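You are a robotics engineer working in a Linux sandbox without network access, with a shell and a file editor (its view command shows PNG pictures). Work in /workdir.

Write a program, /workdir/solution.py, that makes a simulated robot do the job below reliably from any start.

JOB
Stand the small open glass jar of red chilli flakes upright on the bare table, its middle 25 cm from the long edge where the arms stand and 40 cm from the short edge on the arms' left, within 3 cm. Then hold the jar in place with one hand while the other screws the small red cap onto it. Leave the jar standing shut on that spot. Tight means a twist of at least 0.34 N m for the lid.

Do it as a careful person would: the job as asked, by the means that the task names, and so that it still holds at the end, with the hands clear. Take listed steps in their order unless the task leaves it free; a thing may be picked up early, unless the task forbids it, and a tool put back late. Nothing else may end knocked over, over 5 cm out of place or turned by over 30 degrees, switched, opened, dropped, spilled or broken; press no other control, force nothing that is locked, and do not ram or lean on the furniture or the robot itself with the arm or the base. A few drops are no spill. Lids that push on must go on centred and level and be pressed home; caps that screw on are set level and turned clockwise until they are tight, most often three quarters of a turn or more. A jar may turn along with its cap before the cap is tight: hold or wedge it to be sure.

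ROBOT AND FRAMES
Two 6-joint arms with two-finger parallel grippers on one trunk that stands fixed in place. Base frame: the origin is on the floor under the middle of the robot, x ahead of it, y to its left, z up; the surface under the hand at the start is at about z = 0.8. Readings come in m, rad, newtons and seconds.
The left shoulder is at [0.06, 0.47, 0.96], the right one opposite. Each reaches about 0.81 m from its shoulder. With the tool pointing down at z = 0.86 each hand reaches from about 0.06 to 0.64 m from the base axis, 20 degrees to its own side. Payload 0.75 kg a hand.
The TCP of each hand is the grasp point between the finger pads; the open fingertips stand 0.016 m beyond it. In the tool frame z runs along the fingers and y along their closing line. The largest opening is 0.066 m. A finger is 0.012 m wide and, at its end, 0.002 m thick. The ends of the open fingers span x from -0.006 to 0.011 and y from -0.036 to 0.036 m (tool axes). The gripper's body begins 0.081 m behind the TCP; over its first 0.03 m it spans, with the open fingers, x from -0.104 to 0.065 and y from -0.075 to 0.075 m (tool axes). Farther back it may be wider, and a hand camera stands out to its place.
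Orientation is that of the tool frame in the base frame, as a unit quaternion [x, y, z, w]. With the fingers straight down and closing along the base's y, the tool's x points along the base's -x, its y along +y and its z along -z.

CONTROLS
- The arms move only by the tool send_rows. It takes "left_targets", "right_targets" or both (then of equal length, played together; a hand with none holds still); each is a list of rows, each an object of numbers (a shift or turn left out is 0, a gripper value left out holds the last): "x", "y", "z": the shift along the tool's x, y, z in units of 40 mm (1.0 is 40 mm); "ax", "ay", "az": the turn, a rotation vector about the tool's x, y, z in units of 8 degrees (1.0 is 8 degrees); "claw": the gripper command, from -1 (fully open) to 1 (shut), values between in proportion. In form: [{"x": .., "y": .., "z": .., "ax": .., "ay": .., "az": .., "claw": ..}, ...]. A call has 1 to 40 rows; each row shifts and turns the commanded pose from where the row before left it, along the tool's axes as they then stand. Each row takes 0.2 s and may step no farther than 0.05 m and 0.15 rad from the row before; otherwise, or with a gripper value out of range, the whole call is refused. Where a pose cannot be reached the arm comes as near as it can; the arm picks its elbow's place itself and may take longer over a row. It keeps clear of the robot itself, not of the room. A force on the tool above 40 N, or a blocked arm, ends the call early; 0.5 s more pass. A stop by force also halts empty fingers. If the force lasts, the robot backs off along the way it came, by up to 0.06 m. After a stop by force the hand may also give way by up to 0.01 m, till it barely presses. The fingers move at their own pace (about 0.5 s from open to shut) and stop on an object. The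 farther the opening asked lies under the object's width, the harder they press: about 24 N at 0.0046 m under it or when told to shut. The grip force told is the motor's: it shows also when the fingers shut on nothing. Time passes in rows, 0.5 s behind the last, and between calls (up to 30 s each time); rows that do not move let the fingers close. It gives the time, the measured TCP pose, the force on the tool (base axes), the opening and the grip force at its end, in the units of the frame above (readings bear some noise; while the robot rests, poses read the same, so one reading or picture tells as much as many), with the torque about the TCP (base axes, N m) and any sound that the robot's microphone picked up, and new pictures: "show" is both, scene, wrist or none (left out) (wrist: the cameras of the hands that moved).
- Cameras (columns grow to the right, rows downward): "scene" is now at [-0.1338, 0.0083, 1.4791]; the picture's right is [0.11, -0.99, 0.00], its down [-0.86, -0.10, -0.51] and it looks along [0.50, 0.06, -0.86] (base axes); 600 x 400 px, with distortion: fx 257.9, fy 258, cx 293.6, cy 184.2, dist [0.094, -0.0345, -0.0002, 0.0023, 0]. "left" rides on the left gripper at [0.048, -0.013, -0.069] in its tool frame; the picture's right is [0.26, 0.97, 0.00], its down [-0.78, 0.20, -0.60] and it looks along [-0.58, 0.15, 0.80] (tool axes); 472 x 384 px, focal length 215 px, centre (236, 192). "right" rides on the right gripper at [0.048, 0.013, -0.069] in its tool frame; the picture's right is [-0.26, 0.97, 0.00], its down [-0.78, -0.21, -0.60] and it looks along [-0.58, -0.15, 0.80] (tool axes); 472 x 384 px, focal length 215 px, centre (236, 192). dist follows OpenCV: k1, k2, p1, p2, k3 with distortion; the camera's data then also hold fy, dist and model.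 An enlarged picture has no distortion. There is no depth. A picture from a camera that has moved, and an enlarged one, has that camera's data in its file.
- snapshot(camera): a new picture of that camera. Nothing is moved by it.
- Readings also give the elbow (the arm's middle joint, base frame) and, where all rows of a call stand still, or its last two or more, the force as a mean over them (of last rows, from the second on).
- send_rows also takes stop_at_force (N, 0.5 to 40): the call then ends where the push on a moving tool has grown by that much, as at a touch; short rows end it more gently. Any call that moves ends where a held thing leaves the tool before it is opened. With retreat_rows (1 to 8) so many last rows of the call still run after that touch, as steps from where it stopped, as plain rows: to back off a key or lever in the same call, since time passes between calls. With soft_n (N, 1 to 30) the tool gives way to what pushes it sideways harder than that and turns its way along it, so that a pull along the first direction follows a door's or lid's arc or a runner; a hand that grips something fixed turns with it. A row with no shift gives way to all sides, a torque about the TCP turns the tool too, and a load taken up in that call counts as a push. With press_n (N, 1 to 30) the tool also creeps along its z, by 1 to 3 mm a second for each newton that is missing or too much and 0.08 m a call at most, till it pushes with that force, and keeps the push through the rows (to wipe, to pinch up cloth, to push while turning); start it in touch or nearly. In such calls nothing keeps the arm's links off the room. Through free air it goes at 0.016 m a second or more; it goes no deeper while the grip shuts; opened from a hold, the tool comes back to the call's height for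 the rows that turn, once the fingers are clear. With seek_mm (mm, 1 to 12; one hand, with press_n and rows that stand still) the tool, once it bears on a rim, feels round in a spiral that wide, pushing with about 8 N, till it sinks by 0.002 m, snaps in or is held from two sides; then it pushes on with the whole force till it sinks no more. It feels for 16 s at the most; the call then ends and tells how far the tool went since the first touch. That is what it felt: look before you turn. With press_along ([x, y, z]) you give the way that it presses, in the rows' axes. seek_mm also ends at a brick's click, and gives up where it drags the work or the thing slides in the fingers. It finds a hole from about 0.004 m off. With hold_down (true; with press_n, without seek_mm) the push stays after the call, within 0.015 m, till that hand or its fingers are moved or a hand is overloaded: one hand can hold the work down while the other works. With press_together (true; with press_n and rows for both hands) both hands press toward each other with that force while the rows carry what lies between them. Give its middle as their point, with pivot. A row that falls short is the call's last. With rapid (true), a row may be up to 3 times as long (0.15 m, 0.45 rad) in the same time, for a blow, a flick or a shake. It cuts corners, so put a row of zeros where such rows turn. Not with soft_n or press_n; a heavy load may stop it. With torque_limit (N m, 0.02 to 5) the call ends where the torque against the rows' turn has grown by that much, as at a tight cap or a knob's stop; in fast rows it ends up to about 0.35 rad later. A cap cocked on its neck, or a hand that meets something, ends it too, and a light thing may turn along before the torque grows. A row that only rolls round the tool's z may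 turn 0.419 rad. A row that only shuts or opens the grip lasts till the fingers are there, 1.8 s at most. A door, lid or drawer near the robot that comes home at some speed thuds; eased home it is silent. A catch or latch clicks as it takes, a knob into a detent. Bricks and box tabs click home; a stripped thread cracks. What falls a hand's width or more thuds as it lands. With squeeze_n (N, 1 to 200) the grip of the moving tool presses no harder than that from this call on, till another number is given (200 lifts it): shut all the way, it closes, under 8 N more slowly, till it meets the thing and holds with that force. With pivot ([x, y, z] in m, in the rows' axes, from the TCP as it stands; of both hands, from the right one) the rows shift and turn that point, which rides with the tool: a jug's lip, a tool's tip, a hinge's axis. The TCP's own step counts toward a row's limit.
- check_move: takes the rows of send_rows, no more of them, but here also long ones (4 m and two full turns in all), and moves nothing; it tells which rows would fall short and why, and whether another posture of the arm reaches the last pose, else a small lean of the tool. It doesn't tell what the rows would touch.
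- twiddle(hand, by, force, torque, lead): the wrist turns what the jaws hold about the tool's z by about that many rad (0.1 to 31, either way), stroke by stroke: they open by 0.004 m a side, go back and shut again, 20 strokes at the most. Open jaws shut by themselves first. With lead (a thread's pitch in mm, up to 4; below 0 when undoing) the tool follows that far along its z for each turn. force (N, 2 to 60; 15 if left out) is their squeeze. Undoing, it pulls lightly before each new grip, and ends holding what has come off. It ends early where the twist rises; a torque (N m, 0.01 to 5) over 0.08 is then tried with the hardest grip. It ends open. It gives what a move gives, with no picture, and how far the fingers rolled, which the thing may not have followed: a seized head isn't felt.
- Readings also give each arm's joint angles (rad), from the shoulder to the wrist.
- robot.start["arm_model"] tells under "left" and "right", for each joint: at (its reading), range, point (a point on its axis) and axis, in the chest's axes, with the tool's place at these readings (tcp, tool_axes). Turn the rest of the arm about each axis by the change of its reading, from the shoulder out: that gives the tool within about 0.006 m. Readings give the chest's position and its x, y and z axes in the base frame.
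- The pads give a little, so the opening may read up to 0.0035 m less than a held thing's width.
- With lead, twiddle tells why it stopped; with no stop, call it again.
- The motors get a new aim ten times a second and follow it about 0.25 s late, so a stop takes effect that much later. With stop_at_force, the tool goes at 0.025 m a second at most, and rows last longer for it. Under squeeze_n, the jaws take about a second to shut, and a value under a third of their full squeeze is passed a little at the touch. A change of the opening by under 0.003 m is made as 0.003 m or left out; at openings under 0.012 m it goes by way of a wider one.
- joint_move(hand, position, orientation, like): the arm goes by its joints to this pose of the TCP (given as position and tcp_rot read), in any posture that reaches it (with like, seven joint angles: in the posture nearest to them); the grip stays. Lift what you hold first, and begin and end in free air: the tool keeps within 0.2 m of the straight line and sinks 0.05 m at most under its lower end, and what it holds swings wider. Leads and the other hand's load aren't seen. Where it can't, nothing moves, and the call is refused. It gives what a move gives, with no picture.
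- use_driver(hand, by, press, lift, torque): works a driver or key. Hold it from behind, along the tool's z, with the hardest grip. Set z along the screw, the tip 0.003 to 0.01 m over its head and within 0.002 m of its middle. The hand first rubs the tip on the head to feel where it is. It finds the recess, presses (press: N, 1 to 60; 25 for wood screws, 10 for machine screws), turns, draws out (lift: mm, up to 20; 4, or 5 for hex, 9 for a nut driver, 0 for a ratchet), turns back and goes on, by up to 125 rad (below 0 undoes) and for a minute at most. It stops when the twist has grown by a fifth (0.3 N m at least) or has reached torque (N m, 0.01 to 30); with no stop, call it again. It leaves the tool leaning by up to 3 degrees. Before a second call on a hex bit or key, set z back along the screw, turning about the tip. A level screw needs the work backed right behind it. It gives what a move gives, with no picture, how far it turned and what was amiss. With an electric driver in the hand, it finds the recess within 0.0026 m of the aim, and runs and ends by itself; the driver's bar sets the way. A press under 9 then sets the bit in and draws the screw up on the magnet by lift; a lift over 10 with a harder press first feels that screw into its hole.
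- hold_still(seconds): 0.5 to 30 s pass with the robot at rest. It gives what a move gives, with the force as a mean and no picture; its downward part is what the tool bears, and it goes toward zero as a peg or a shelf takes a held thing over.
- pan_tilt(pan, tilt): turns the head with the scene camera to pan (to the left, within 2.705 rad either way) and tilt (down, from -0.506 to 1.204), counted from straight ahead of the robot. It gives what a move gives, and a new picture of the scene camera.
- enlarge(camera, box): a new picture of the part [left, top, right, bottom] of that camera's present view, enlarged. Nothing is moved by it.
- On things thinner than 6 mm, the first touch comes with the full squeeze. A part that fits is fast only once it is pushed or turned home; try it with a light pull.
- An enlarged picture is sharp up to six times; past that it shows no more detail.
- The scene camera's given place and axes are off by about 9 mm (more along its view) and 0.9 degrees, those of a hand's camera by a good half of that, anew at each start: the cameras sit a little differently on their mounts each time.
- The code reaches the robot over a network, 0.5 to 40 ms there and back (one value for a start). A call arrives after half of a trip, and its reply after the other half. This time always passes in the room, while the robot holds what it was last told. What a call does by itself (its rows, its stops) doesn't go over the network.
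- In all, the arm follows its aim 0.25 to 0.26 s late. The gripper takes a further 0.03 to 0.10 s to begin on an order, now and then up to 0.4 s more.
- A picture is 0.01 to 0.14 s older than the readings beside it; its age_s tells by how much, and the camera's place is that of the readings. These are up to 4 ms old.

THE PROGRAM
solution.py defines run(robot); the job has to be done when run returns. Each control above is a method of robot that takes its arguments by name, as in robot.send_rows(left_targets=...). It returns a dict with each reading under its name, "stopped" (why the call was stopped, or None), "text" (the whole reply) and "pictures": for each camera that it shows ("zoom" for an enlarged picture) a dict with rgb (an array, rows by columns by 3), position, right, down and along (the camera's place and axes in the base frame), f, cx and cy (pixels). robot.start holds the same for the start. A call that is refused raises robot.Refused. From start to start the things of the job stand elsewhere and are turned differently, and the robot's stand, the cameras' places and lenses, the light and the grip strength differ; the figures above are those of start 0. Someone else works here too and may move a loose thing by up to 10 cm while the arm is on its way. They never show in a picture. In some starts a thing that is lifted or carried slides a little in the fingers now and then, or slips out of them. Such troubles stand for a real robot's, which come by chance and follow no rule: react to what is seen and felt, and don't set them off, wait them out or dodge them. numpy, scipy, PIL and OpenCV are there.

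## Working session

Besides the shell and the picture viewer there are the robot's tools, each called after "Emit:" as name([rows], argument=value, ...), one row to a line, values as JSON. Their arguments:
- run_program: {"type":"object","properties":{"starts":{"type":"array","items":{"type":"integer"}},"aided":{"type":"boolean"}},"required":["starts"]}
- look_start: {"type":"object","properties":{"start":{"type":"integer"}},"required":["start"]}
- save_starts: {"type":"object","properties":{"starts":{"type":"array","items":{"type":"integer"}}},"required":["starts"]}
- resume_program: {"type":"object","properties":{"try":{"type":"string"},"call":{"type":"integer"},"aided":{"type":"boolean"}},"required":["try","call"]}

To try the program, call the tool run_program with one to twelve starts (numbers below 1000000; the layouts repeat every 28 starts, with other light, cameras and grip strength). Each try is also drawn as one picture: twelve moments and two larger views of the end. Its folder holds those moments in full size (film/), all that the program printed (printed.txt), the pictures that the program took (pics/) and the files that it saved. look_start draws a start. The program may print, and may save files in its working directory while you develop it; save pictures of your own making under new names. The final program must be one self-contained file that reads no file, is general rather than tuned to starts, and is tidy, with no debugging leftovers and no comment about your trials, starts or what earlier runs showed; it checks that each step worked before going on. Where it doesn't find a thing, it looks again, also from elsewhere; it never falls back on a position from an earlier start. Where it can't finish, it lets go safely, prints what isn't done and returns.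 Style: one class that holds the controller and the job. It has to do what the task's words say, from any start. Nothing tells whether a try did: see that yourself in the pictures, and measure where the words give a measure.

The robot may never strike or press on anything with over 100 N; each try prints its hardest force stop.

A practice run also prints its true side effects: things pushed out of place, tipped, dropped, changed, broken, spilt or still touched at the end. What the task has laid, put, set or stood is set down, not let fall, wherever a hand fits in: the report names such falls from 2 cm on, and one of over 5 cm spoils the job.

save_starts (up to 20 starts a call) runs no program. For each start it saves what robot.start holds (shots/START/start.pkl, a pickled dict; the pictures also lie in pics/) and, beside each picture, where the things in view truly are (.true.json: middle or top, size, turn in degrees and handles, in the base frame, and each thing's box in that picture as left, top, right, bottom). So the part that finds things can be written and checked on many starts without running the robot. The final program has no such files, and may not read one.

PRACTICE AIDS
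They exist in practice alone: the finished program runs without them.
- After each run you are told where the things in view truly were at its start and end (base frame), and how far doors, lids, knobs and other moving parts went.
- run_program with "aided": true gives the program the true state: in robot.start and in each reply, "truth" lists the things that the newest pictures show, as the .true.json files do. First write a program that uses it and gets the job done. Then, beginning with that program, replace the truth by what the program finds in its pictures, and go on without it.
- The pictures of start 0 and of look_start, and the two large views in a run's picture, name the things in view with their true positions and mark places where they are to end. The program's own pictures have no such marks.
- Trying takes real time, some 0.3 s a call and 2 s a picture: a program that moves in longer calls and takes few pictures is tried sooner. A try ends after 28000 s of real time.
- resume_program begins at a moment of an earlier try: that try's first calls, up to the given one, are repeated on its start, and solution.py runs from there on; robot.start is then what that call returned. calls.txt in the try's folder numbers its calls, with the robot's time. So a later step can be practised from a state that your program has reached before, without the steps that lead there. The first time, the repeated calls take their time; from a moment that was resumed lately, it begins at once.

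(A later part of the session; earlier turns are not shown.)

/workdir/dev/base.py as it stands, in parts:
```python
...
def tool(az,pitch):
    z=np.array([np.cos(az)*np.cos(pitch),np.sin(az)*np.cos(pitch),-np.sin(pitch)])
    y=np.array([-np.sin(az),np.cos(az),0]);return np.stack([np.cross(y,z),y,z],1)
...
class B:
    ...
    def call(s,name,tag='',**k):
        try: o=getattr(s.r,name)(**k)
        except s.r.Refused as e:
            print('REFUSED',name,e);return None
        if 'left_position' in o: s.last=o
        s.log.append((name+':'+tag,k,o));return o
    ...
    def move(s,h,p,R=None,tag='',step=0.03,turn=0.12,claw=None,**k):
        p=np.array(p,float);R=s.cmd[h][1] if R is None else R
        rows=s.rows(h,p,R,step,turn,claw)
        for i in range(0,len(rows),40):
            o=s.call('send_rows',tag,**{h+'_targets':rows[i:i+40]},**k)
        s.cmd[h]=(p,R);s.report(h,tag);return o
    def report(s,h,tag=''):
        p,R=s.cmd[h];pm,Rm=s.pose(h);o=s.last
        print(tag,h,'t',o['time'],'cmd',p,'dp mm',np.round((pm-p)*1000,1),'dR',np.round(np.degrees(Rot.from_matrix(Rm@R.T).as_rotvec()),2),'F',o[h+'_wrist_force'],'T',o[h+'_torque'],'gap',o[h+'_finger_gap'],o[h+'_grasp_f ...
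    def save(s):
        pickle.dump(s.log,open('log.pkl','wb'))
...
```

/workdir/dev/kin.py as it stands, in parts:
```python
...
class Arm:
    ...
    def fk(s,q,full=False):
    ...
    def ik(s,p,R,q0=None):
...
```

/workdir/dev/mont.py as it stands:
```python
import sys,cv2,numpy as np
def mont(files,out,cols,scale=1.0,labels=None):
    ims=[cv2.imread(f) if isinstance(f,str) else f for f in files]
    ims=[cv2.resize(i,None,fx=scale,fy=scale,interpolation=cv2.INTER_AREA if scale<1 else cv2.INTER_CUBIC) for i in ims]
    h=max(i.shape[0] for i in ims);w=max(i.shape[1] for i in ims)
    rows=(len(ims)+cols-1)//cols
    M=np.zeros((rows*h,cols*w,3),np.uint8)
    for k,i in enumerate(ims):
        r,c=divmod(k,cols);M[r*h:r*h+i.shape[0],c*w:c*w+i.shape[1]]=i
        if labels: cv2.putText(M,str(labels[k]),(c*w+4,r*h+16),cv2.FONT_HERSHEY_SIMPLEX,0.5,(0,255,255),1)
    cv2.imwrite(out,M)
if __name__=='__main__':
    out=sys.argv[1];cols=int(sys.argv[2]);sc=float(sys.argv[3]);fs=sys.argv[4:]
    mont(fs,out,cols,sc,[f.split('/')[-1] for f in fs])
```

View /workdir/dev/m.png

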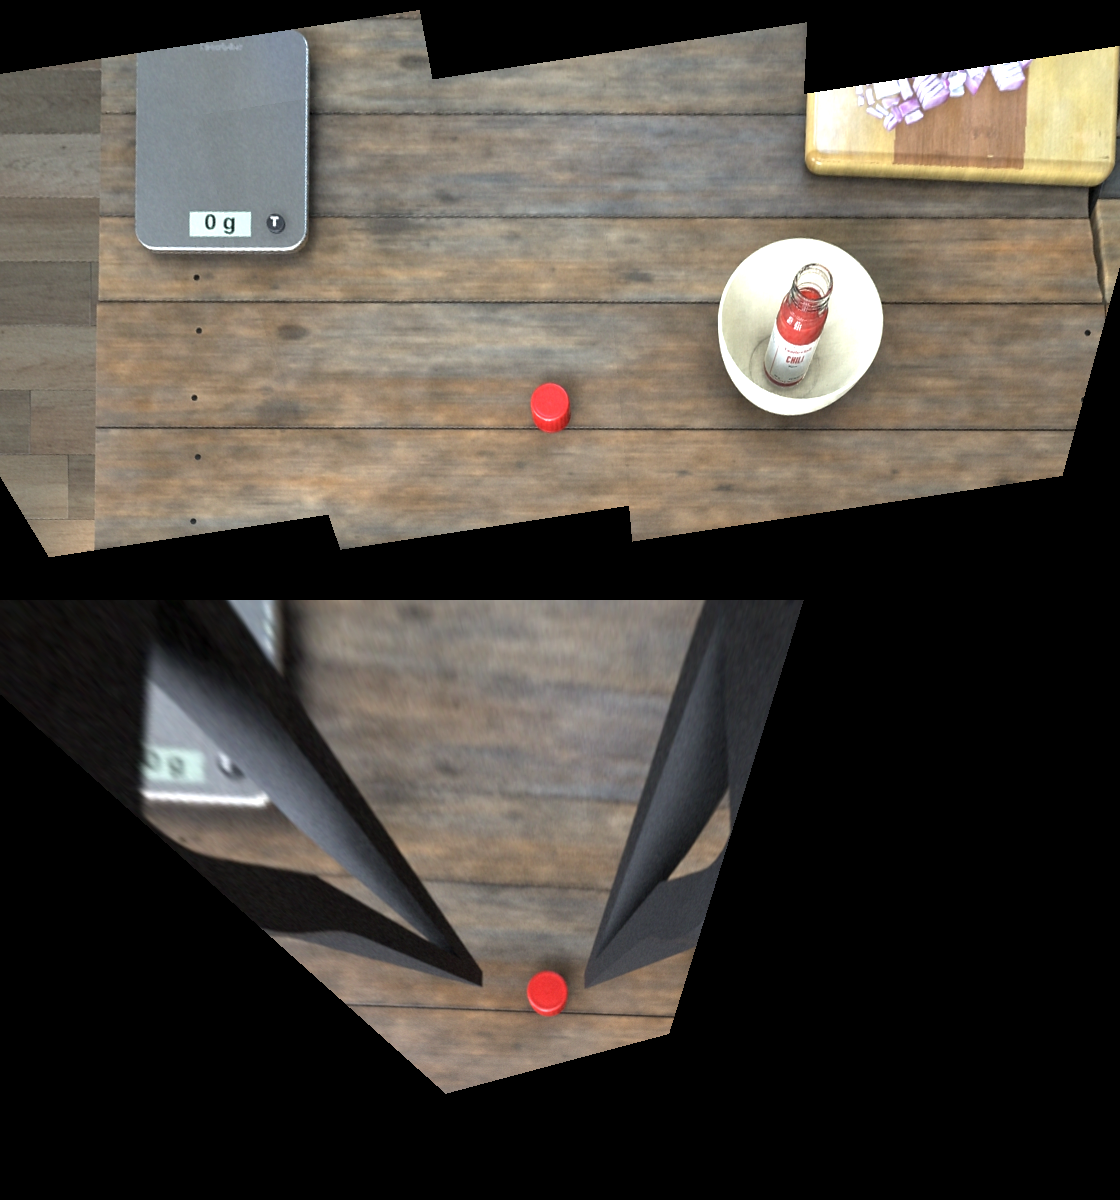

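```bash
cd /workdir && cat > dev/loc.py <<'E'
import pickle,sys,time,numpy as np,cv2
sys.path.insert(0,'dev')
from base import *
from mont import mont
from scipy.optimize import least_squares
TZ=0.8
class View:
    def __init__(s,p):
        s.rgb=p['rgb'];s.t=np.array(p['position'],float)
        R=np.stack([p['right'],p['down'],p['along']],1);s.R=Rot.from_matrix(R).as_matrix()
        s.f=np.array([p['f'],p.get('fy',p['f'])]);s.c=np.array([p['cx'],p['cy']])-0.5
    def proj(s,P,R=None,t=None):
        R=s.R if R is None else R;t=s.t if t is None else t
        q=(P-t)@R;return q[...,:2]/np.maximum(q[...,2:],1e-3)*s.f+s.c
    def rays(s,uv):
        q=(np.asarray(uv,float)-s.c)/s.f;return np.concatenate([q,np.ones_like(q[...,:1])],-1)@s.R.T
    def onz(s,uv,z=TZ):
        d=s.rays(uv);return s.t+d*((z-s.t[2])/np.minimum(d[...,2:],-1e-3))
RES=0.001;X0,X1,Y0,Y1=0.1,0.85,-0.55,0.7
def build(views):
    X,Y=np.meshgrid(np.arange(X0,X1,RES),np.arange(Y0,Y1,RES),indexing='ij');G=np.stack([X,Y,np.full_like(X,TZ)],-1)
    acc=np.zeros(G.shape,np.float32);W=np.zeros(X.shape,np.float32)
    for v in views:
        uv=v.proj(G).astype(np.float32);h,w=v.rgb.shape[:2]
        wt=np.clip(np.minimum(np.minimum(uv[...,0],w-1-uv[...,0]),np.minimum(uv[...,1],h-1-uv[...,1])),0,30)
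        acc+=cv2.remap(v.rgb,uv[...,0],uv[...,1],cv2.INTER_LINEAR)*wt[...,None];W+=wt
    return acc/np.maximum(W,1e-6)[...,None],W>0
def grain(rgb,s1=1.2,s2=7):
    g=np.log(rgb.astype(np.float32)+8)
    g=np.stack([g.mean(-1),1.0*(g[...,0]-g[...,2])],-1)
    b=cv2.GaussianBlur(g,(0,0),s1)-cv2.GaussianBlur(g,(0,0),s2)
    return b
def render(v,M):
    h,w=v.rgb.shape[:2]
    uv=np.stack(np.meshgrid(np.arange(w),np.arange(h)),-1)
    P=v.onz(uv);mx=((P[...,1]-Y0)/RES).astype(np.float32);my=((P[...,0]-X0)/RES).astype(np.float32)
    d=v.rays(uv);steep=-d[...,2]/np.linalg.norm(d,axis=-1)
    ok=(cv2.remap(M[1].astype(np.uint8),mx,my,cv2.INTER_NEAREST)>0)&(steep>0.2)
    return cv2.remap(M[0],mx,my,cv2.INTER_LINEAR),ok
def match(v,M,A,search,half=16,step=14):
    im,ok=render(v,M);Bm=grain(im)
    ok=cv2.erode(ok.astype(np.uint8),np.ones((2*half+9,)*2,np.uint8),borderValue=1)
    Bp=cv2.copyMakeBorder(np.clip(Bm,-.15,.15),search,search,search,search,cv2.BORDER_CONSTANT)
    h,w=ok.shape;out=[]
    for y in range(half,h-half,step):
        for x in range(half,w-half,step):
            if not ok[y,x]: continue
            T=A[y-half:y+half+1,x-half:x+half+1]
            sd=T[...,0].std()
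            if sd>0.09 or sd<0.008: continue
            c=cv2.matchTemplate(Bp[y-half:y+half+1+2*search,x-half:x+half+1+2*search],np.clip(T,-.15,.15),cv2.TM_CCOEFF_NORMED)
            _,m,_,(i,j)=cv2.minMaxLoc(c)
            if m<0.55 or min(i,j)==0 or max(i,j)==2*search: continue
            n=c[j-1:j+2,i-1:i+2]
            g=np.array([n[1,2]-n[1,0],n[2,1]-n[0,1]])/2
            hxy=(n[2,2]+n[0,0]-n[0,2]-n[2,0])/4
            H=-np.array([[n[1,2]+n[1,0]-2*m,hxy],[hxy,n[2,1]+n[0,1]-2*m]])
            e,V=np.linalg.eigh(H)
            if e[0]<=1e-4: continue
            d=np.clip(np.linalg.solve(H,g),-1,1)
            Wt=(V*np.sqrt(e/e[1]))@V.T
            out.append((x,y,x+i-search+d[0],y+j-search+d[1],*Wt.ravel(),m))
    return np.array(out).reshape(-1,9)
def localise(v,M,dbg=None):
    A=grain(v.rgb);R0,t0=v.R.copy(),v.t.copy();x=np.zeros(6);rng=np.random.default_rng(0)
    def pose(x): return Rot.from_rotvec(x[:3]).as_matrix()@R0,t0+x[3:]
    prior=np.array([1/0.1]*3+[1/0.03]*3)
    for it,search in enumerate((40,10,4,3)):
        m=match(v,M,A,search)
        if len(m)<8: return 0,0,0
        P=v.onz(m[:,2:4]);W=m[:,4:8].reshape(-1,2,2)
        def res(x): return np.einsum('nij,nj->ni',W,v.proj(P,*pose(x))-m[:,:2])
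        if it==0:
            r0=res(x);J=np.stack([(res(x+1e-4*e)-r0)/1e-4 for e in np.eye(6)],-1)
            best=-1
            for _ in range(300):
                k=rng.choice(len(m),3,replace=False);Jk=J[k].reshape(-1,6)
                dx=-np.linalg.solve(Jk.T@Jk+4*np.diag(prior**2),Jk.T@r0[k].ravel())
                sc=np.exp(-((r0+J@dx)**2).sum(1)/18).sum()
                if sc>best: best,x=sc,dx
        sg=(3,1.5,0.7,0.5)[it]
        for _ in range(8):
            r0=res(x);J=np.stack([(res(x+1e-4*e)-r0)/1e-4 for e in np.eye(6)],-1)
            w=1/(1+(r0**2).sum(1)/sg**2)**2/sg**2
            Hs=np.einsum('n,nij,nik->jk',w,J,J)+np.diag(prior**2)
            x=x-np.linalg.solve(Hs,np.einsum('n,nij,ni->j',w,J,r0)+prior**2*x)
        v.R,v.t=pose(x)
    e=np.linalg.norm(res(x),axis=1);inl=e<1.0
    if dbg is not None:
        im=v.rgb[...,::-1].copy()
        for r,i in zip(m,inl): cv2.circle(im,(int(r[0]),int(r[1])),2,(0,255,0) if i else (0,0,255),-1)
        dbg.append(im)
    return inl.sum(),np.median(e),np.sqrt(np.diag(np.linalg.inv(Hs)))
if __name__=='__main__':
  for run in sys.argv[1:]:
    L=pickle.load(open(run+'/log.pkl','rb'))
    M=build([View(o['pictures']['zoom']) for n,k,o in L if n=='enlarge:map'])
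    dbg=[];out=[]
    for n,k,o in L:
        for h in('left','right'):
            if h in o.get('pictures',{}):
                v=View(o['pictures'][h]);R0,t0=v.R.copy(),v.t.copy();t=time.time()
                ni,med,sd=localise(v,M,dbg)
                if not ni: print(n,h,'fail');continue
                dR=v.R@R0.T;p=np.array(o[h+'_position']);dp=dR@(p-t0)+v.t-p
                print(f"{n[-8:]:8s} {h[0]} n={ni:3d} e={med:.2f} dR",np.round(np.degrees(Rot.from_matrix(dR).as_rotvec()),2),'dtcp',np.round(dp*1000,1),'sd',np.round(np.degrees(sd[:3].max()),2),np.round(sd[3:].max()*1000,1),f'{time.time()-t:.1f}s')
                out.append(dict(n=n,h=h,R=v.R,t=v.t,R0=R0,t0=t0,o={a:b for a,b in o.items() if a!='pictures'},ni=ni,sd=sd))
    pickle.dump(out,open(run+'/loc.pkl','wb'))
    mont(dbg,'dev/m.png',6,0.6)
E
python3 dev/loc.py runs/004_start0 runs/004_start1
```

```text
start    l n=326 e=0.13 dR [-0.95 -1.41  2.38] dtcp [-13.1  -2.3   3.1] sd 0.06 0.3 1.9s
start    r n=145 e=0.07 dR [-0.28 -0.28  1.1 ] dtcp [-10.1   7.7  -7.7] sd 0.21 1.3 0.9s
ws:lid15 l n=343 e=0.12 dR [-0.89 -1.36  2.37] dtcp [-13.1  -0.2   5.4] sd 0.05 0.3 2.0s
ows:lid4 l n=360 e=0.18 dR [-0.9  -1.2   2.17] dtcp [-13.5  -3.5   8.6] sd 0.04 0.1 2.1s
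ows:lid8 l n=370 e=0.18 dR [-0.91 -1.35  2.17] dtcp [-13.6  -3.1   2.4] sd 0.04 0.1 2.1s
ws:lid8r l n=366 e=0.16 dR [-1.14 -1.41  2.54] dtcp [-12.4  -1.7   5.2] sd 0.03 0.1 2.2s
d_rows:g l n=327 e=0.12 dR [-0.75 -1.83  2.2 ] dtcp [-14.8  -1.2   3.3] sd 0.05 0.2 1.9s
ows:g0.0 l n=323 e=0.15 dR [-0.42 -1.69  1.61] dtcp [-14.4  -2.6   3.4] sd 0.05 0.3 1.7s
ows:g0.8 l n=309 e=0.15 dR [-0.31 -1.29  1.74] dtcp [-13.9  -4.2   3.8] sd 0.06 0.3 1.7s
ows:g1.6 l n=285 e=0.17 dR [-0.76 -1.17  1.86] dtcp [-11.6  -5.1   4. ] sd 0.07 0.3 1.7s
ows:g2.3 l n=302 e=0.15 dR [-0.85 -1.04  1.38] dtcp [-8.6 -5.8  3.6] sd 0.06 0.2 1.6s
ows:g1.6 l n=293 e=0.19 dR [-0.73 -1.17  2.44] dtcp [-11.4  -5.1   3.9] sd 0.07 0.3 1.7s
ows:g0.8 l n=304 e=0.16 dR [-0.39 -1.38  3.11] dtcp [-13.1  -4.3   3.8] sd 0.06 0.3 1.7s
ows:g0.0 l n=324 e=0.14 dR [-0.42 -1.73  2.7 ] dtcp [-14.1  -2.4   3.5] sd 0.05 0.3 1.7s
ws:g-0.9 l n=331 e=0.14 dR [-0.67 -1.82  2.98] dtcp [-13.   -0.4   3.4] sd 0.05 0.2 1.7s
ws:g-1.7 l n=320 e=0.16 dR [-0.77 -1.72  2.49] dtcp [-10.5  -0.7   3.6] sd 0.07 0.3 1.5s
ws:g-2.5 l n=300 e=0.22 dR [-1.07 -1.49  2.82] dtcp [-8.6 -1.3  4. ] sd 0.06 0.2 1.6s
d_rows:r r n=118 e=0.10 dR [-0.36 -0.08  0.98] dtcp [-9.7  7.  -6.8] sd 0.21 1.3 0.7s
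ows:rtop r n=180 e=0.16 dR [-0.23 -0.04  0.8 ] dtcp [-10.    4.4  -3.6] sd 0.06 0.3 1.3s
rows:r70 r n=102 e=0.15 dR [-1.    0.46  1.14] dtcp [-7.4  7.9 -5.2] sd 0.08 0.5 1.1s
rows:r50 r n= 51 e=0.18 dR [-1.02  0.25  0.92] dtcp [-6.6  9.2 -5. ] sd 0.13 0.7 0.7s
rows:r40 r n= 32 e=0.20 dR [-0.79 -0.31  0.86] dtcp [-7.2  8.6 -5.6] sd 0.18 1.2 0.7s
_rows:rg r n=117 e=0.13 dR [-0.58 -0.42  0.73] dtcp [-10.1   1.7  -3.9] sd 0.11 0.7 0.7s
_rows:rg r n=181 e=0.15 dR [-0.59 -0.56  0.79] dtcp [-10.1   4.3  -1.2] sd 0.07 0.3 1.0s
_rows:rg r n= 92 e=0.20 dR [-0.97 -0.24  0.61] dtcp [-8.9  5.7 -3. ] sd 0.24 0.5 0.5s
start    l n=298 e=0.17 dR [-1.24  2.26  0.94] dtcp [-15.1  -3.    4.3] sd 0.07 0.4 1.7s
start    r n= 86 e=0.17 dR [-3.12 -2.47  7.62] dtcp [-8.4  4.3  0.8] sd 0.3 1.5 0.7s
ws:lid15 l n=334 e=0.17 dR [-1.21  2.19  1.18] dtcp [-15.8  -2.2   5.2] sd 0.06 0.3 1.8s
ows:lid4 l n=336 e=0.25 dR [-1.11  1.87  1.84] dtcp [-15.9  -2.    6.1] sd 0.05 0.2 2.0s
ows:lid8 l n=360 e=0.23 dR [-1.13  1.96  1.72] dtcp [-15.9  -2.8   5.3] sd 0.05 0.2 2.2s
ws:lid8r l n=311 e=0.22 dR [-1.19  1.76  1.76] dtcp [-17.   -0.7   5.5] sd 0.04 0.2 2.0s
d_rows:g l n=315 e=0.19 dR [-1.68  1.51  1.19] dtcp [-18.2  -2.    4. ] sd 0.06 0.3 1.8s
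ows:g0.0 l n=327 e=0.22 dR [-1.7   1.97  1.05] dtcp [-16.   -3.6   4.7] sd 0.07 0.3 1.7s
ows:g0.8 l n=318 e=0.25 dR [-1.8   1.86  0.93] dtcp [-14.4  -4.3   4.2] sd 0.07 0.3 1.6s
ows:g1.6 l n=274 e=0.24 dR [-1.72  1.87  1.01] dtcp [-13.   -3.8   4.1] sd 0.09 0.3 1.6s
ows:g2.3 l n=302 e=0.20 dR [-2.23  1.65  1.15] dtcp [-13.3  -1.2   4.3] sd 0.07 0.3 1.5s
ows:g1.6 l n=273 e=0.23 dR [-1.71  1.88  1.24] dtcp [-13.   -3.5   3.8] sd 0.09 0.3 1.6s
ows:g0.8 l n=321 e=0.21 dR [-1.8   1.83  1.13] dtcp [-14.8  -4.2   4.2] sd 0.07 0.3 1.7s
ows:g0.0 l n=332 e=0.22 dR [-1.7   1.93  1.19] dtcp [-16.1  -3.8   4.7] sd 0.07 0.3 1.7s
ws:g-0.9 l n=319 e=0.18 dR [-1.65  1.56  1.22] dtcp [-18.1  -2.2   4.3] sd 0.06 0.3 1.7s
ws:g-1.7 l n=305 e=0.20 dR [-2.02  1.41  1.09] dtcp [-17.6   0.2   3.9] sd 0.08 0.3 1.5s
ws:g-2.5 l n=267 e=0.26 dR [-1.98  1.37  1.14] dtcp [-16.1   0.2   3.6] sd 0.07 0.3 1.6s
d_rows:r r n= 54 e=0.09 dR [-3.76 -2.1   6.67] dtcp [-9.6  2.5 -0.8] sd 0.41 2.4 0.5s
ows:rtop r n=145 e=0.19 dR [-3.29 -2.5   7.47] dtcp [-13.9   4.6   0.1] sd 0.09 0.5 1.4s
rows:r70 r n= 86 e=0.19 dR [-4.43 -3.54  8.35] dtcp [-16.3   6.7  -0.2] sd 0.11 0.5 1.1s
send_rows:r50 right fail
send_rows:r40 right fail
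_rows:rg r n= 76 e=0.12 dR [-5.02 -7.    5.53] dtcp [-29.2   9.6  -1.8] sd 0.16 0.9 0.5s
_rows:rg r n=153 e=0.16 dR [-4.8  -7.04  6.36] dtcp [-32.1  10.8  -1.5] sd 0.08 0.3 0.9s
send_rows:rg right fail
```

```bash
cd /workdir && cat > dev/fit0.py <<'E'
import pickle,sys,numpy as np
sys.path.insert(0,'dev')
from base import *
from kin import Arm
from scipy.optimize import least_squares
idx=[0,1,3,4,5,6]
for run in sys.argv[1:]:
    L=pickle.load(open(run+'/log.pkl','rb'));D=pickle.load(open(run+'/loc.pkl','rb'))
    arms={h:Arm(L[0][2]['arm_model'][h]) for h in('left','right')}
    obs=[]
    for d in D:
        h=d['h'];o=d['o'];q=np.array(o[h+'_joint angles']);p,R=arms[h].fk(q)
        pr=np.array(o[h+'_position']);Rr=Rot.from_quat(o[h+'_tcp_rot']).as_matrix()
        mR=Rr.T@d['R0'];mt=Rr.T@(d['t0']-pr)
        obs.append((h,q,mR,mt,d['R'],d['t'],d['n'],np.linalg.norm(p-pr),np.degrees(Rot.from_matrix(R@Rr.T).magnitude())))
    print('fk vs reading',np.max([o[7] for o in obs]),np.max([o[8] for o in obs]))
    for h in('left','right'):
        print(h,'mount',np.mean([o[3] for o in obs if o[0]==h],0),np.std([o[3] for o in obs if o[0]==h],0))
    def res(x,pr=True):
        out=[]
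        S=Rot.from_rotvec([0,0,x[2]]).as_matrix()
        for h,q,mR,mt,R,t,n,_,_ in obs:
            a=x[4:16] if h=='left' else x[16:28]
            qq=q.copy();qq[idx]+=a[:6]
            p,Rt=arms[h].fk(qq)
            Rc=S@Rt@Rot.from_rotvec(a[6:9]).as_matrix()@mR;tc=p+Rt@(mt+a[9:12])
            c=np.array([0.4,0,0.8]);tc=c+(1+x[3])*S@(tc-c)+[x[0],x[1],0]
            out.append(np.r_[np.degrees(Rot.from_matrix(R@Rc.T).as_rotvec())/0.3,(t-tc)*1000/1.5])
        out=np.array(out)
        if not pr: return out*([0.3]*3+[1.5]*3)
        sd=np.r_[0.02,0.02,0.02,0.02,[0.06]*6,[0.008]*3,[0.004]*3,[0.06]*6,[0.008]*3,[0.004]*3]
        return np.r_[out.ravel(),x/sd]
    r=least_squares(res,np.zeros(28));x=r.x
    print('map',x[:4]);
    for a in (x[4:16],x[16:28]): print('dq',np.degrees(a[:6]).round(2),'mR',np.degrees(a[6:9]).round(2),'mt',(a[9:]*1000).round(1))
    for o,e in zip(obs,res(x,False)): print(o[0][0],f'{o[6][-6:]:7s}',e[:3].round(2),e[3:].round(1))
E
python3 dev/fit0.py runs/004_start0 runs/004_start1
```

```text
fk vs reading 0.0008489475379356043 0.144863474229028
left mount [ 0.0481 -0.0124 -0.0685] [0.0006 0.0005 0.0001]
right mount [ 0.0481  0.0127 -0.0694] [0.0002 0.0002 0.0003]
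map [-0.0108  0.0054  0.0052 -0.0195]
dq [ 0.6  -0.33 -0.5  -0.39 -0.8   2.6 ] mR [-0.26 -0.11 -0.06] mt [ 4.1 -0.3 -2.4]
dq [-0.02 -0.2  -0.2  -0.28  0.75 -0.65] mR [-0.04  0.01  0.  ] mt [ 1.4 -1.   1.9]
l start   [-0.15 -0.03  0.01] [ 0.9 -0.4  1. ]
r start   [ 0.1  -0.44  0.13] [-1.   1.1 -1.5]
l :lid15  [-0.08 -0.07 -0.07] [0.1 1.9 2.3]
l s:lid4  [-0.13  0.14 -0.03] [-0.6 -0.6  3.4]
l s:lid8  [-0.09  0.1  -0.09] [-0.8  0.2 -2.8]
l :lid8r  [-0.11  0.19  0.35] [-0.5 -0.8  0.5]
l rows:g  [ 0.02 -0.09 -0.03] [-1.2 -0.2 -1. ]
l s:g0.0  [ 0.14 -0.09 -0.83] [-0.4  0.6 -0.8]
l s:g0.8  [ 0.19  0.1  -0.6 ] [-0.5  0.4 -0.4]
l s:g1.6  [-0.07 -0.01 -0.44] [-0.4  0.3  0.5]
l s:g2.3  [-0.05  0.12 -1.01] [ 0.8 -1.7 -0. ]
l s:g1.6  [-0.05 -0.01  0.14] [0.3 0.5 0.1]
l s:g0.8  [ 0.2  -0.06  0.77] [ 1.4  0.2 -0.6]
l s:g0.0  [ 0.13 -0.1   0.4 ] [ 0.6 -0.  -0.8]
l :g-0.9  [-0.   -0.09  0.73] [-0.4 -0.1 -0.5]
l :g-1.7  [0.15 0.04 0.2 ] [ 0.4 -0.6 -0.2]
l :g-2.5  [ 0.05 -0.03  0.53] [ 0.3  0.4 -0.3]
r rows:r  [ 0.1  -0.2   0.11] [ 0.7 -0.6 -0.7]
r s:rtop  [ 0.19 -0.11 -0.12] [-0.6 -1.3  0.9]
r ws:r70  [-0.38  0.41  0.11] [1.6 1.2 0.8]
r ws:r50  [-0.38  0.3  -0.1 ] [0.9 0.3 0.8]
r ws:r40  [-0.01 -0.12 -0.15] [-1.1 -0.9 -0.7]
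r ows:rg  [0.11 0.   0.  ] [-0.6 -1.4 -0.4]
r ows:rg  [ 0.16 -0.13 -0.01] [-0.4  0.7  1.4]
r ows:rg  [-0.08  0.23 -0.05] [ 0.5  0.7 -1. ]
fk vs reading 0.0010642180319104797 0.20397931011861445
left mount [ 0.0476 -0.0124 -0.0687] [0.0005 0.0005 0.0002]
right mount [ 0.0478  0.013  -0.0691] [0.0001 0.0003 0.0001]
map [-0.0121 -0.0004 -0.004  -0.0092]
dq [-0.7  -0.62  0.6   2.53  0.07  0.44] mR [-0.2   0.09  0.01] mt [ 1.5 -2.4 -3.8]
dq [ 1.94  0.26 -0.41 -4.5   0.29 -5.07] mR [-0.28  0.   -0.13] mt [-0.7  3.2 -2. ]
l start   [0.06 0.16 0.08] [ 1.8 -0.2  0.7]
r start   [ 0.13  0.07 -0.01] [ 1.2 -0.1  1. ]
l :lid15  [-0.01  0.03 -0.07] [ 0.4 -0.2  1.1]
l s:lid4  [ 0.1  -0.08 -0.04] [-0.6  0.3  0.8]
l s:lid8  [ 0.   -0.13 -0.04] [-0.2 -0.1  0.4]
l :lid8r  [ 0.05 -0.08 -0.05] [0.1 0.5 0.5]
l rows:g  [ 0.03 -0.09  0.1 ] [-0.5  0.2 -1.1]
l s:g0.0  [-0.12  0.15  0.07] [0.8 0.5 1.1]
l s:g0.8  [-0.18 -0.07 -0.18] [0.3 0.1 0.3]
l s:g1.6  [ 0.26 -0.02 -0.12] [-0.1 -1.1 -0.5]
l s:g2.3  [-0.18 -0.13 -0.03] [-0.5  0.4  0. ]
l s:g1.6  [0.31 0.02 0.07] [ 0.2 -0.8 -1.2]
l s:g0.8  [-0.07  0.04  0.09] [-0.4 -0.1 -0.5]
l s:g0.0  [-0.08  0.15  0.1 ] [0.3 0.  0.4]
l :g-0.9  [0.01 0.05 0.02] [-0.6  0.  -0.2]
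l :g-1.7  [-0.16  0.   -0.04] [-0.3  0.8 -0.6]
l :g-2.5  [-0.04 -0.19  0.04] [-0.6 -0.3 -0.7]
r rows:r  [-0.06 -0.13  0.07] [-0.4 -0.3 -0.5]
r s:rtop  [-0.05  0.08 -0.15] [-0.1 -0.1  0.2]
r ws:r70  [-0.04  0.02  0.05] [-0.9  0.4 -0.2]
r ows:rg  [-0.04  0.02 -0.05] [-0.1  0.3 -0.1]
r ows:rg  [ 0.06 -0.09  0.13] [ 0.2 -0.3 -0.2]
```

```bash
cd /workdir && cat > dev/fric.py <<'E'
import pickle,sys,numpy as np
sys.path.insert(0,'dev')
from base import *
from kin import Arm
idx=[0,1,3,4,5,6]
run=sys.argv[1]
L=pickle.load(open(run+'/log.pkl','rb'));st=L[0][2]
arms={h:Arm(st['arm_model'][h]) for h in('left','right')}
cmd={h:(np.array(st[h+'_position']),Rot.from_quat(st[h+'_tcp_rot']).as_matrix()) for h in arms}
ql={h:np.array(st[h+'_joint angles']) for h in arms}
for n,k,o in L[1:]:
    for h in arms:
        if h+'_targets' in k and n.startswith('send'):
            p,R=cmd[h]
            for r in k[h+'_targets']:
                p=p+R@np.array([r.get(a,0) for a in 'xyz'])*0.04;R=R@Rot.from_rotvec(np.array([r.get(a,0) for a in('ax','ay','az')])*np.radians(8)).as_matrix()
            cmd[h]=(p,R);q=np.array(o[h+'_joint angles'])
            qc,e=arms[h].ik(p,R,q)
            pf,Rf=arms[h].fk(q)
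            s=''
            if h in o.get('pictures',{}):
                pic=o['pictures'][h];Rr=Rot.from_quat(o[h+'_tcp_rot']).as_matrix()
                s=(Rr.T@(pic['position']-o[h+'_position'])*1000).round(1)
            print(h[0],f'{n[10:]:6s}','mv',np.round((q-ql[h])[idx]*1000).astype(int),'lag',np.round((qc-q)[idx]*1000).astype(int),'fk',((pf-o[h+'_position'])*1000).round(1),s)
            ql[h]=q
E
python3 dev/fric.py runs/003_start0; python3 dev/fric.py runs/004_start1 | cut -c1-110 | sed -n '4,40p'
```

```text
l a      mv [  -5    1  176    4 -206   -4] lag [ -1   8  21  -1 -14  -1] fk [-0.1 -0.6  0.6] [ 48.6 -12.2 -68.4]
l        mv [ 0  0  4  0 -2  0] lag [ -1   8  17  -1 -12  -1] fk [-0.1 -0.3  0.6] 
l        mv [0 0 1 0 0 0] lag [ -1   8  16  -1 -12  -1] fk [-0.2 -0.2  0.6] 
l b      mv [  -2   60  135    0 -193    0] lag [  1  11  14  -1 -15  -2] fk [-0.2  0.2 -0.6] [ 48.4 -12.3 -68.6]
l b+2    mv [-1  3  1  0 -2 -3] lag [ -1  12   6  -1 -10  -2] fk [ 0.1  0.2 -0.3] 
l b+4    mv [-2  5 -1  0  0 -4] lag [-2 11  0 -1 -7 -1] fk [-0.4 -0.6  0.5] 
l b+6    mv [-5  0  0  0  0 -3] lag [ 0 15 -7 -1 -4 -1] fk [0.  0.2 0.4] 
l b0     mv [ 7  0  7  0 -9  3] lag [ 2  3  7 -1 -4  5] fk [-0.3 -0.3  0.3] 
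l c      mv [  -2   44   47    0 -101    0] lag [ 4 14  8 -1 -5  5] fk [ 0.1 -0.  -0.1] [ 48.4 -12.4 -68.4]
l side   mv [  54 -269  122   -4  180 1625] lag [  2 -20   0   2   2   3] fk [0.1 0.5 0.1] [ 47.2 -12.4 -68.4]
l g0     mv [ -286   281  -510     9   211 -1855] lag [-3 12 -4 -6 -7 -3] fk [-0.  -0.2  0.2] [ 48.5 -12.3 -68.3]
l g1     mv [  -2    6   -5   -2   -4 -798] lag [-1  6  1 -5 -3 -5] fk [ 0.1  0.1 -0.5] [ 48.8 -12.9 -68.6]
l g2     mv [   0    0   -2   -2    0 -796] lag [-1  6  3 -4 -3 -9] fk [ 0.1  0.1 -0. ] [ 48.4 -13.3 -68.5]
l g3     mv [  -2    1    0    2   -1 1578] lag [ 1  5  3 -4 -2 13] fk [ 0.4  0.3 -0.1] [ 48.4 -12.  -68.4]
l g4     mv [ -1   0   0   4   3 801] lag [ 2  5  4 -8 -6 12] fk [ 0.   0.3 -0. ] [ 47.6 -11.9 -68.6]
l g5     mv [  1   0  -1  -2   0 808] lag [ 1  5  5 -6 -6  4] fk [0.  0.  0.4] [ 47.3 -12.4 -68.6]
l away   mv [ -172  -673   844     2  -162 -1769] lag [ -1 -10   4  -9   2  -2] fk [ 0.2 -0.5  0.2] 
r r0     mv [   28  -377   839    12 -1157  -684] lag [  4 -12   7 -12  -7  15] fk [-0.1  0.  -0. ] [ 48.3  12.6 -69.7]
r r1     mv [  -4  232   -7   12 -232  -12] lag [  8  10 -12 -24  -3  27] fk [ 0.3 -0.3 -0.2] [ 48.4  12.6 -69.5]
r r2     mv [   98   293  -385  2481    22 -2548] lag [  5  10 -14   9   7  -7] fk [ 0.5 -0.4  0.1] 
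l l      mv [988  26 -51  -7   9 986] lag [ 10  17 -13 -10   5   5] fk [-0.1  0.5 -0.2] 
l lid15  mv [ 433  527 -209   -8 -307  429] lag [  4  21 -20  -1  -3   3] fk [0.  0.5 0.1] [ 47.4 -11.9 -68.8]
l lid4   mv [   3  110  181    0 -306    3] lag [ 1 20 -7 -1  0  0] fk [-0.  -0.2 -0.1] [ 47.3 -12.2 -68.4]
l lid8   mv [  0  -7 -40   0  91   0] lag [  1 -25 -18  -1  12   0] fk [-0.3 -0.2 -0.2] [ 47.4 -12.2 -68.8]
l lid8r  mv [   2   -2  -16   -2   14 -891] lag [  0 -23  -3   0  -1  -8] fk [-0.3 -0.4 -0. ] [ 48.2 -12.2 -68
l g      mv [-234   35 -281   -2  210 -243] lag [ -5  21 -33   2  21  -4] fk [-0.1  0.1  0.5] [ 48.1 -11.9 -68
l g0.0   mv [ -3  18 -36   5  24 888] lag [-3  2  4 -3 -3  7] fk [-0.1  0.  -0.8] [ 47.5 -12.1 -68.6]
l g0.8   mv [ -2   0   7   2  -5 800] lag [-1  2 -3 -4  1  7] fk [-0.3  0.2 -0.6] [ 47.3 -12.1 -68.7]
l g1.6   mv [ -2   0   1   2  -4 799] lag [ 2  2 -3 -6  4  9] fk [ 0.3  0.1 -0.1] [ 47.  -13.  -68.8]
l g2.3   mv [  0   0   0  -2   0 700] lag [ 2  2 -3 -5  4  9] fk [ 0.2  0.2 -0. ] [ 47.5 -13.3 -68.8]
l g1.6   mv [   0    0   -3    0    4 -682] lag [ 2  2  0 -4  0 -9] fk [0.1 0.1 0.2] [ 47.2 -13.  -69.2]
l g0.8   mv [   0    0   -5   -2    3 -802] lag [ 1  2  4 -2 -2 -8] fk [0.4 0.3 0.2] [ 47.1 -12.5 -68.5]
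l g0.0   mv [   0    1   -2    0    2 -801] lag [ 1  1  6 -3 -3 -7] fk [ 0.3  0.3 -0.1] [ 47.4 -11.9 -68.8]
l g-0.9  mv [   0    0    3   -1   -2 -897] lag [ 2  2  2 -2 -1 -9] fk [ 0.2  0.2 -0. ] [ 47.9 -11.9 -68.6]
l g-1.7  mv [   0    0    6    3   -3 -808] lag [ 2  1 -3 -6  2 -1] fk [-0.   0.4 -0.2] [ 48.6 -12.5 -68.5]
l g-2.5  mv [   0    0   -2    0    2 -794] lag [ 2  1 -1 -6 -1 -7] fk [-0.1  0.4 -0. ] [ 48.6 -12.9 -68.8]
l g      mv [   0    0   -4    0    3 1583] lag [ 2  2  2 -5 -3 10] fk [0.1 0.  0.6] 
l park   mv [-324 -736  712    5   31  569] lag [  1 -18   9 -10   3  17] fk [ 0.1 -0.2  0.6] 
r r      mv [ 983   11  108   -8 -122  979] lag [  6  14 -11  -9  -5   7] fk [-0.1 -0.5  0.1] [ 48.   12.7 -69
r rtop   mv [ 237  387 -175   -7 -208 -506] lag [ 4 10 -7 -2 -8 -3] fk [-0.3 -0.1  0. ] [ 47.6  13.4 -69.1]
r r70    mv [   2 -261  452   -2 -518   -4] lag [  2 -24   9   0 -13   1] fk [-0.1 -0.4 -0.3] [ 47.7  12.9 -69
r r50    mv [  -2 -199  396    0 -552   -3] lag [  4 -17  13   0 -18   5] fk [-0.2  0.1  0.6] [ 47.8  13.2 -69
r r40    mv [   2  -34  173   75 -312  -75] lag [  2 -17  16 -81 -22  86] fk [-0.  -0.4  0. ] [ 47.7  12.9 -69
r rup    mv [-114   41 -359  573  405 -751] lag [ 1 13 -3  6 -6 -4] fk [-0.2 -0.2  0.1] 
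r rg     mv [  341   932 -1156  -643    34   819] lag [  7  14 -28  -5   6  11] fk [ 0.1 -0.1 -0.6] [ 47.9  12
r rg     mv [   3   94   79    5 -181   -5] lag [  4   6   4 -10  -9  16] fk [-0.6  0.2 -0.9] [ 47.9  13.3 -69
r rg     mv [   2   21  195   -5 -478    5] lag [  2   8   5  -5 -12  11] fk [ 0.2 -0.  -0.1] [ 47.5  12.8 -69Traceback (most recent call last):
  File "/workdir/dev/fric.py", line 18, in <module>
    qc,e=arms[h].ik(p,R,q)
         ~~~~~~~~~~^^^^^^^
  File "/workdir/dev/kin.py", line 23, in ik
    r=least_squares(f,np.array(q0)[idx],bounds=(s.rng[idx,0],s.rng[idx,1]))
    return func(*args, **kwargs)
    raise ValueError("Initial guess is outside of provided bounds")
ValueError: Initial guess is outside of provided bounds
```

```bash
cd /workdir && cat dev/base.py > solution.py; cat >> solution.py <<'E'
def run(robot):
    import builtins,io,sys
    b=B(robot);f=open('out.txt','w');so=sys.stdout;sys.stdout=f
    try:
        D=tool(0,np.pi/2)
        g=np.array([0.46,0.13,0.93])
        b.move('left',g,D,'g')
        for i in range(3):
            b.call('send_rows',left_targets=[{}]*5);b.report('left','zero5')
        b.move('left',g+[0,0,0.03],D,'up')
        for i in range(2):
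            b.call('hold_still',seconds=2);b.report('left','hold2')
        b.move('left',g,D,'down')
        for i in range(3):
            b.call('send_rows',left_targets=[{'z':0.001},{'z':-0.001}]*3);b.report('left','tiny')
        b.move('left',g+[0,0,0.03],D,'up')
        for i in range(3):
            b.call('send_rows',left_targets=[{'az':0.2},{'az':-0.2}]*3);b.report('left','roll')
        b.move('left',g,D,'down slow',step=0.003)
        b.move('left',g+[0,0,0.03],D,'up slow',step=0.003)
        rng=np.random.default_rng(1)
        for t in range(4):
            tg=g+rng.normal(size=3)*0.004
            b.move('left',tg,D,'T')
            for i in range(5):
                pm,Rm=b.pose('left');p,R=b.cmd['left']
                b.move('left',p+(tg-pm),D@Rm.T@R,'  s')
                print('      err',((b.pose('left')[0]-tg)*1000).round(1))
        o=b.call('joint_move',hand='left',position=list(g),orientation=list(Rot.from_matrix(D).as_quat()));b.cmd['left']=(g,D);b.report('left','jm');print(o and o['text'])
        o=b.call('joint_move',hand='left',position=list(g+[0.003,0,0]),orientation=list(Rot.from_matrix(D).as_quat()));b.cmd['left']=(g+[0.003,0,0],D);b.report('left','jm')
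        g2=np.array([0.46,0.13,0.83])
        o=b.call('joint_move',hand='left',position=list(g2),orientation=list(Rot.from_matrix(D).as_quat()));b.cmd['left']=(g2,D);b.report('left','jm')
        for c in (-0.5,0,0.5,1,-1):
            b.call('send_rows',left_targets=[{'claw':c}],show='wrist');b.report('left','claw%s'%c)
        b.move('left',[0.46,0.13,0.80],D,'press',step=0.01)
        b.move('left',[0.46,0.13,0.79],D,'press',step=0.01)
        b.move('left',[0.46,0.13,0.86],D,'press',step=0.01)
        o=b.move('left',[0.46,0.13,0.79],D,'touch',step=0.01,stop_at_force=8);print(o['text'])
        b.call('send_rows',left_targets=[{}]*2);b.report('left','zero')
        b.call('send_rows',left_targets=[{'z':-1}]*2);b.report('left','up80')
    finally:
        b.save();sys.stdout=so;f.close()
E
```

```text
(no output)
```

Emit:
run_program(starts=[3])

```text
start 3: the program ran to its end; ended at 63 s after 55 calls; force stops 1, the hardest at 50 N; side effects: none; picture: runs/005_start3/film.png
truly, at the start (base frame, m): spice jar middle [0.388, -0.16, 0.858], turned -90.0 degrees; lid middle [0.4, 0.02, 0.809], turned -90.0 degrees; cereal bowl middle [0.388, -0.16, 0.834], turned -90.0 degrees
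truly, at the end (base frame, m): spice jar middle [0.388, -0.16, 0.858], turned -90.0 degrees; lid middle [0.4, 0.02, 0.809], turned -90.0 degrees; cereal bowl middle [0.388, -0.16, 0.834], turned -90.0 degrees; kitchen scale middle [0.66, 0.345, 0.809], turned -90.0 degrees
truly, parts that move: kitchen scale tare button slides from 0 (shut) to 2 (open) mm: -0 at the start, -0 to -0 on the way, -0 at the end
```

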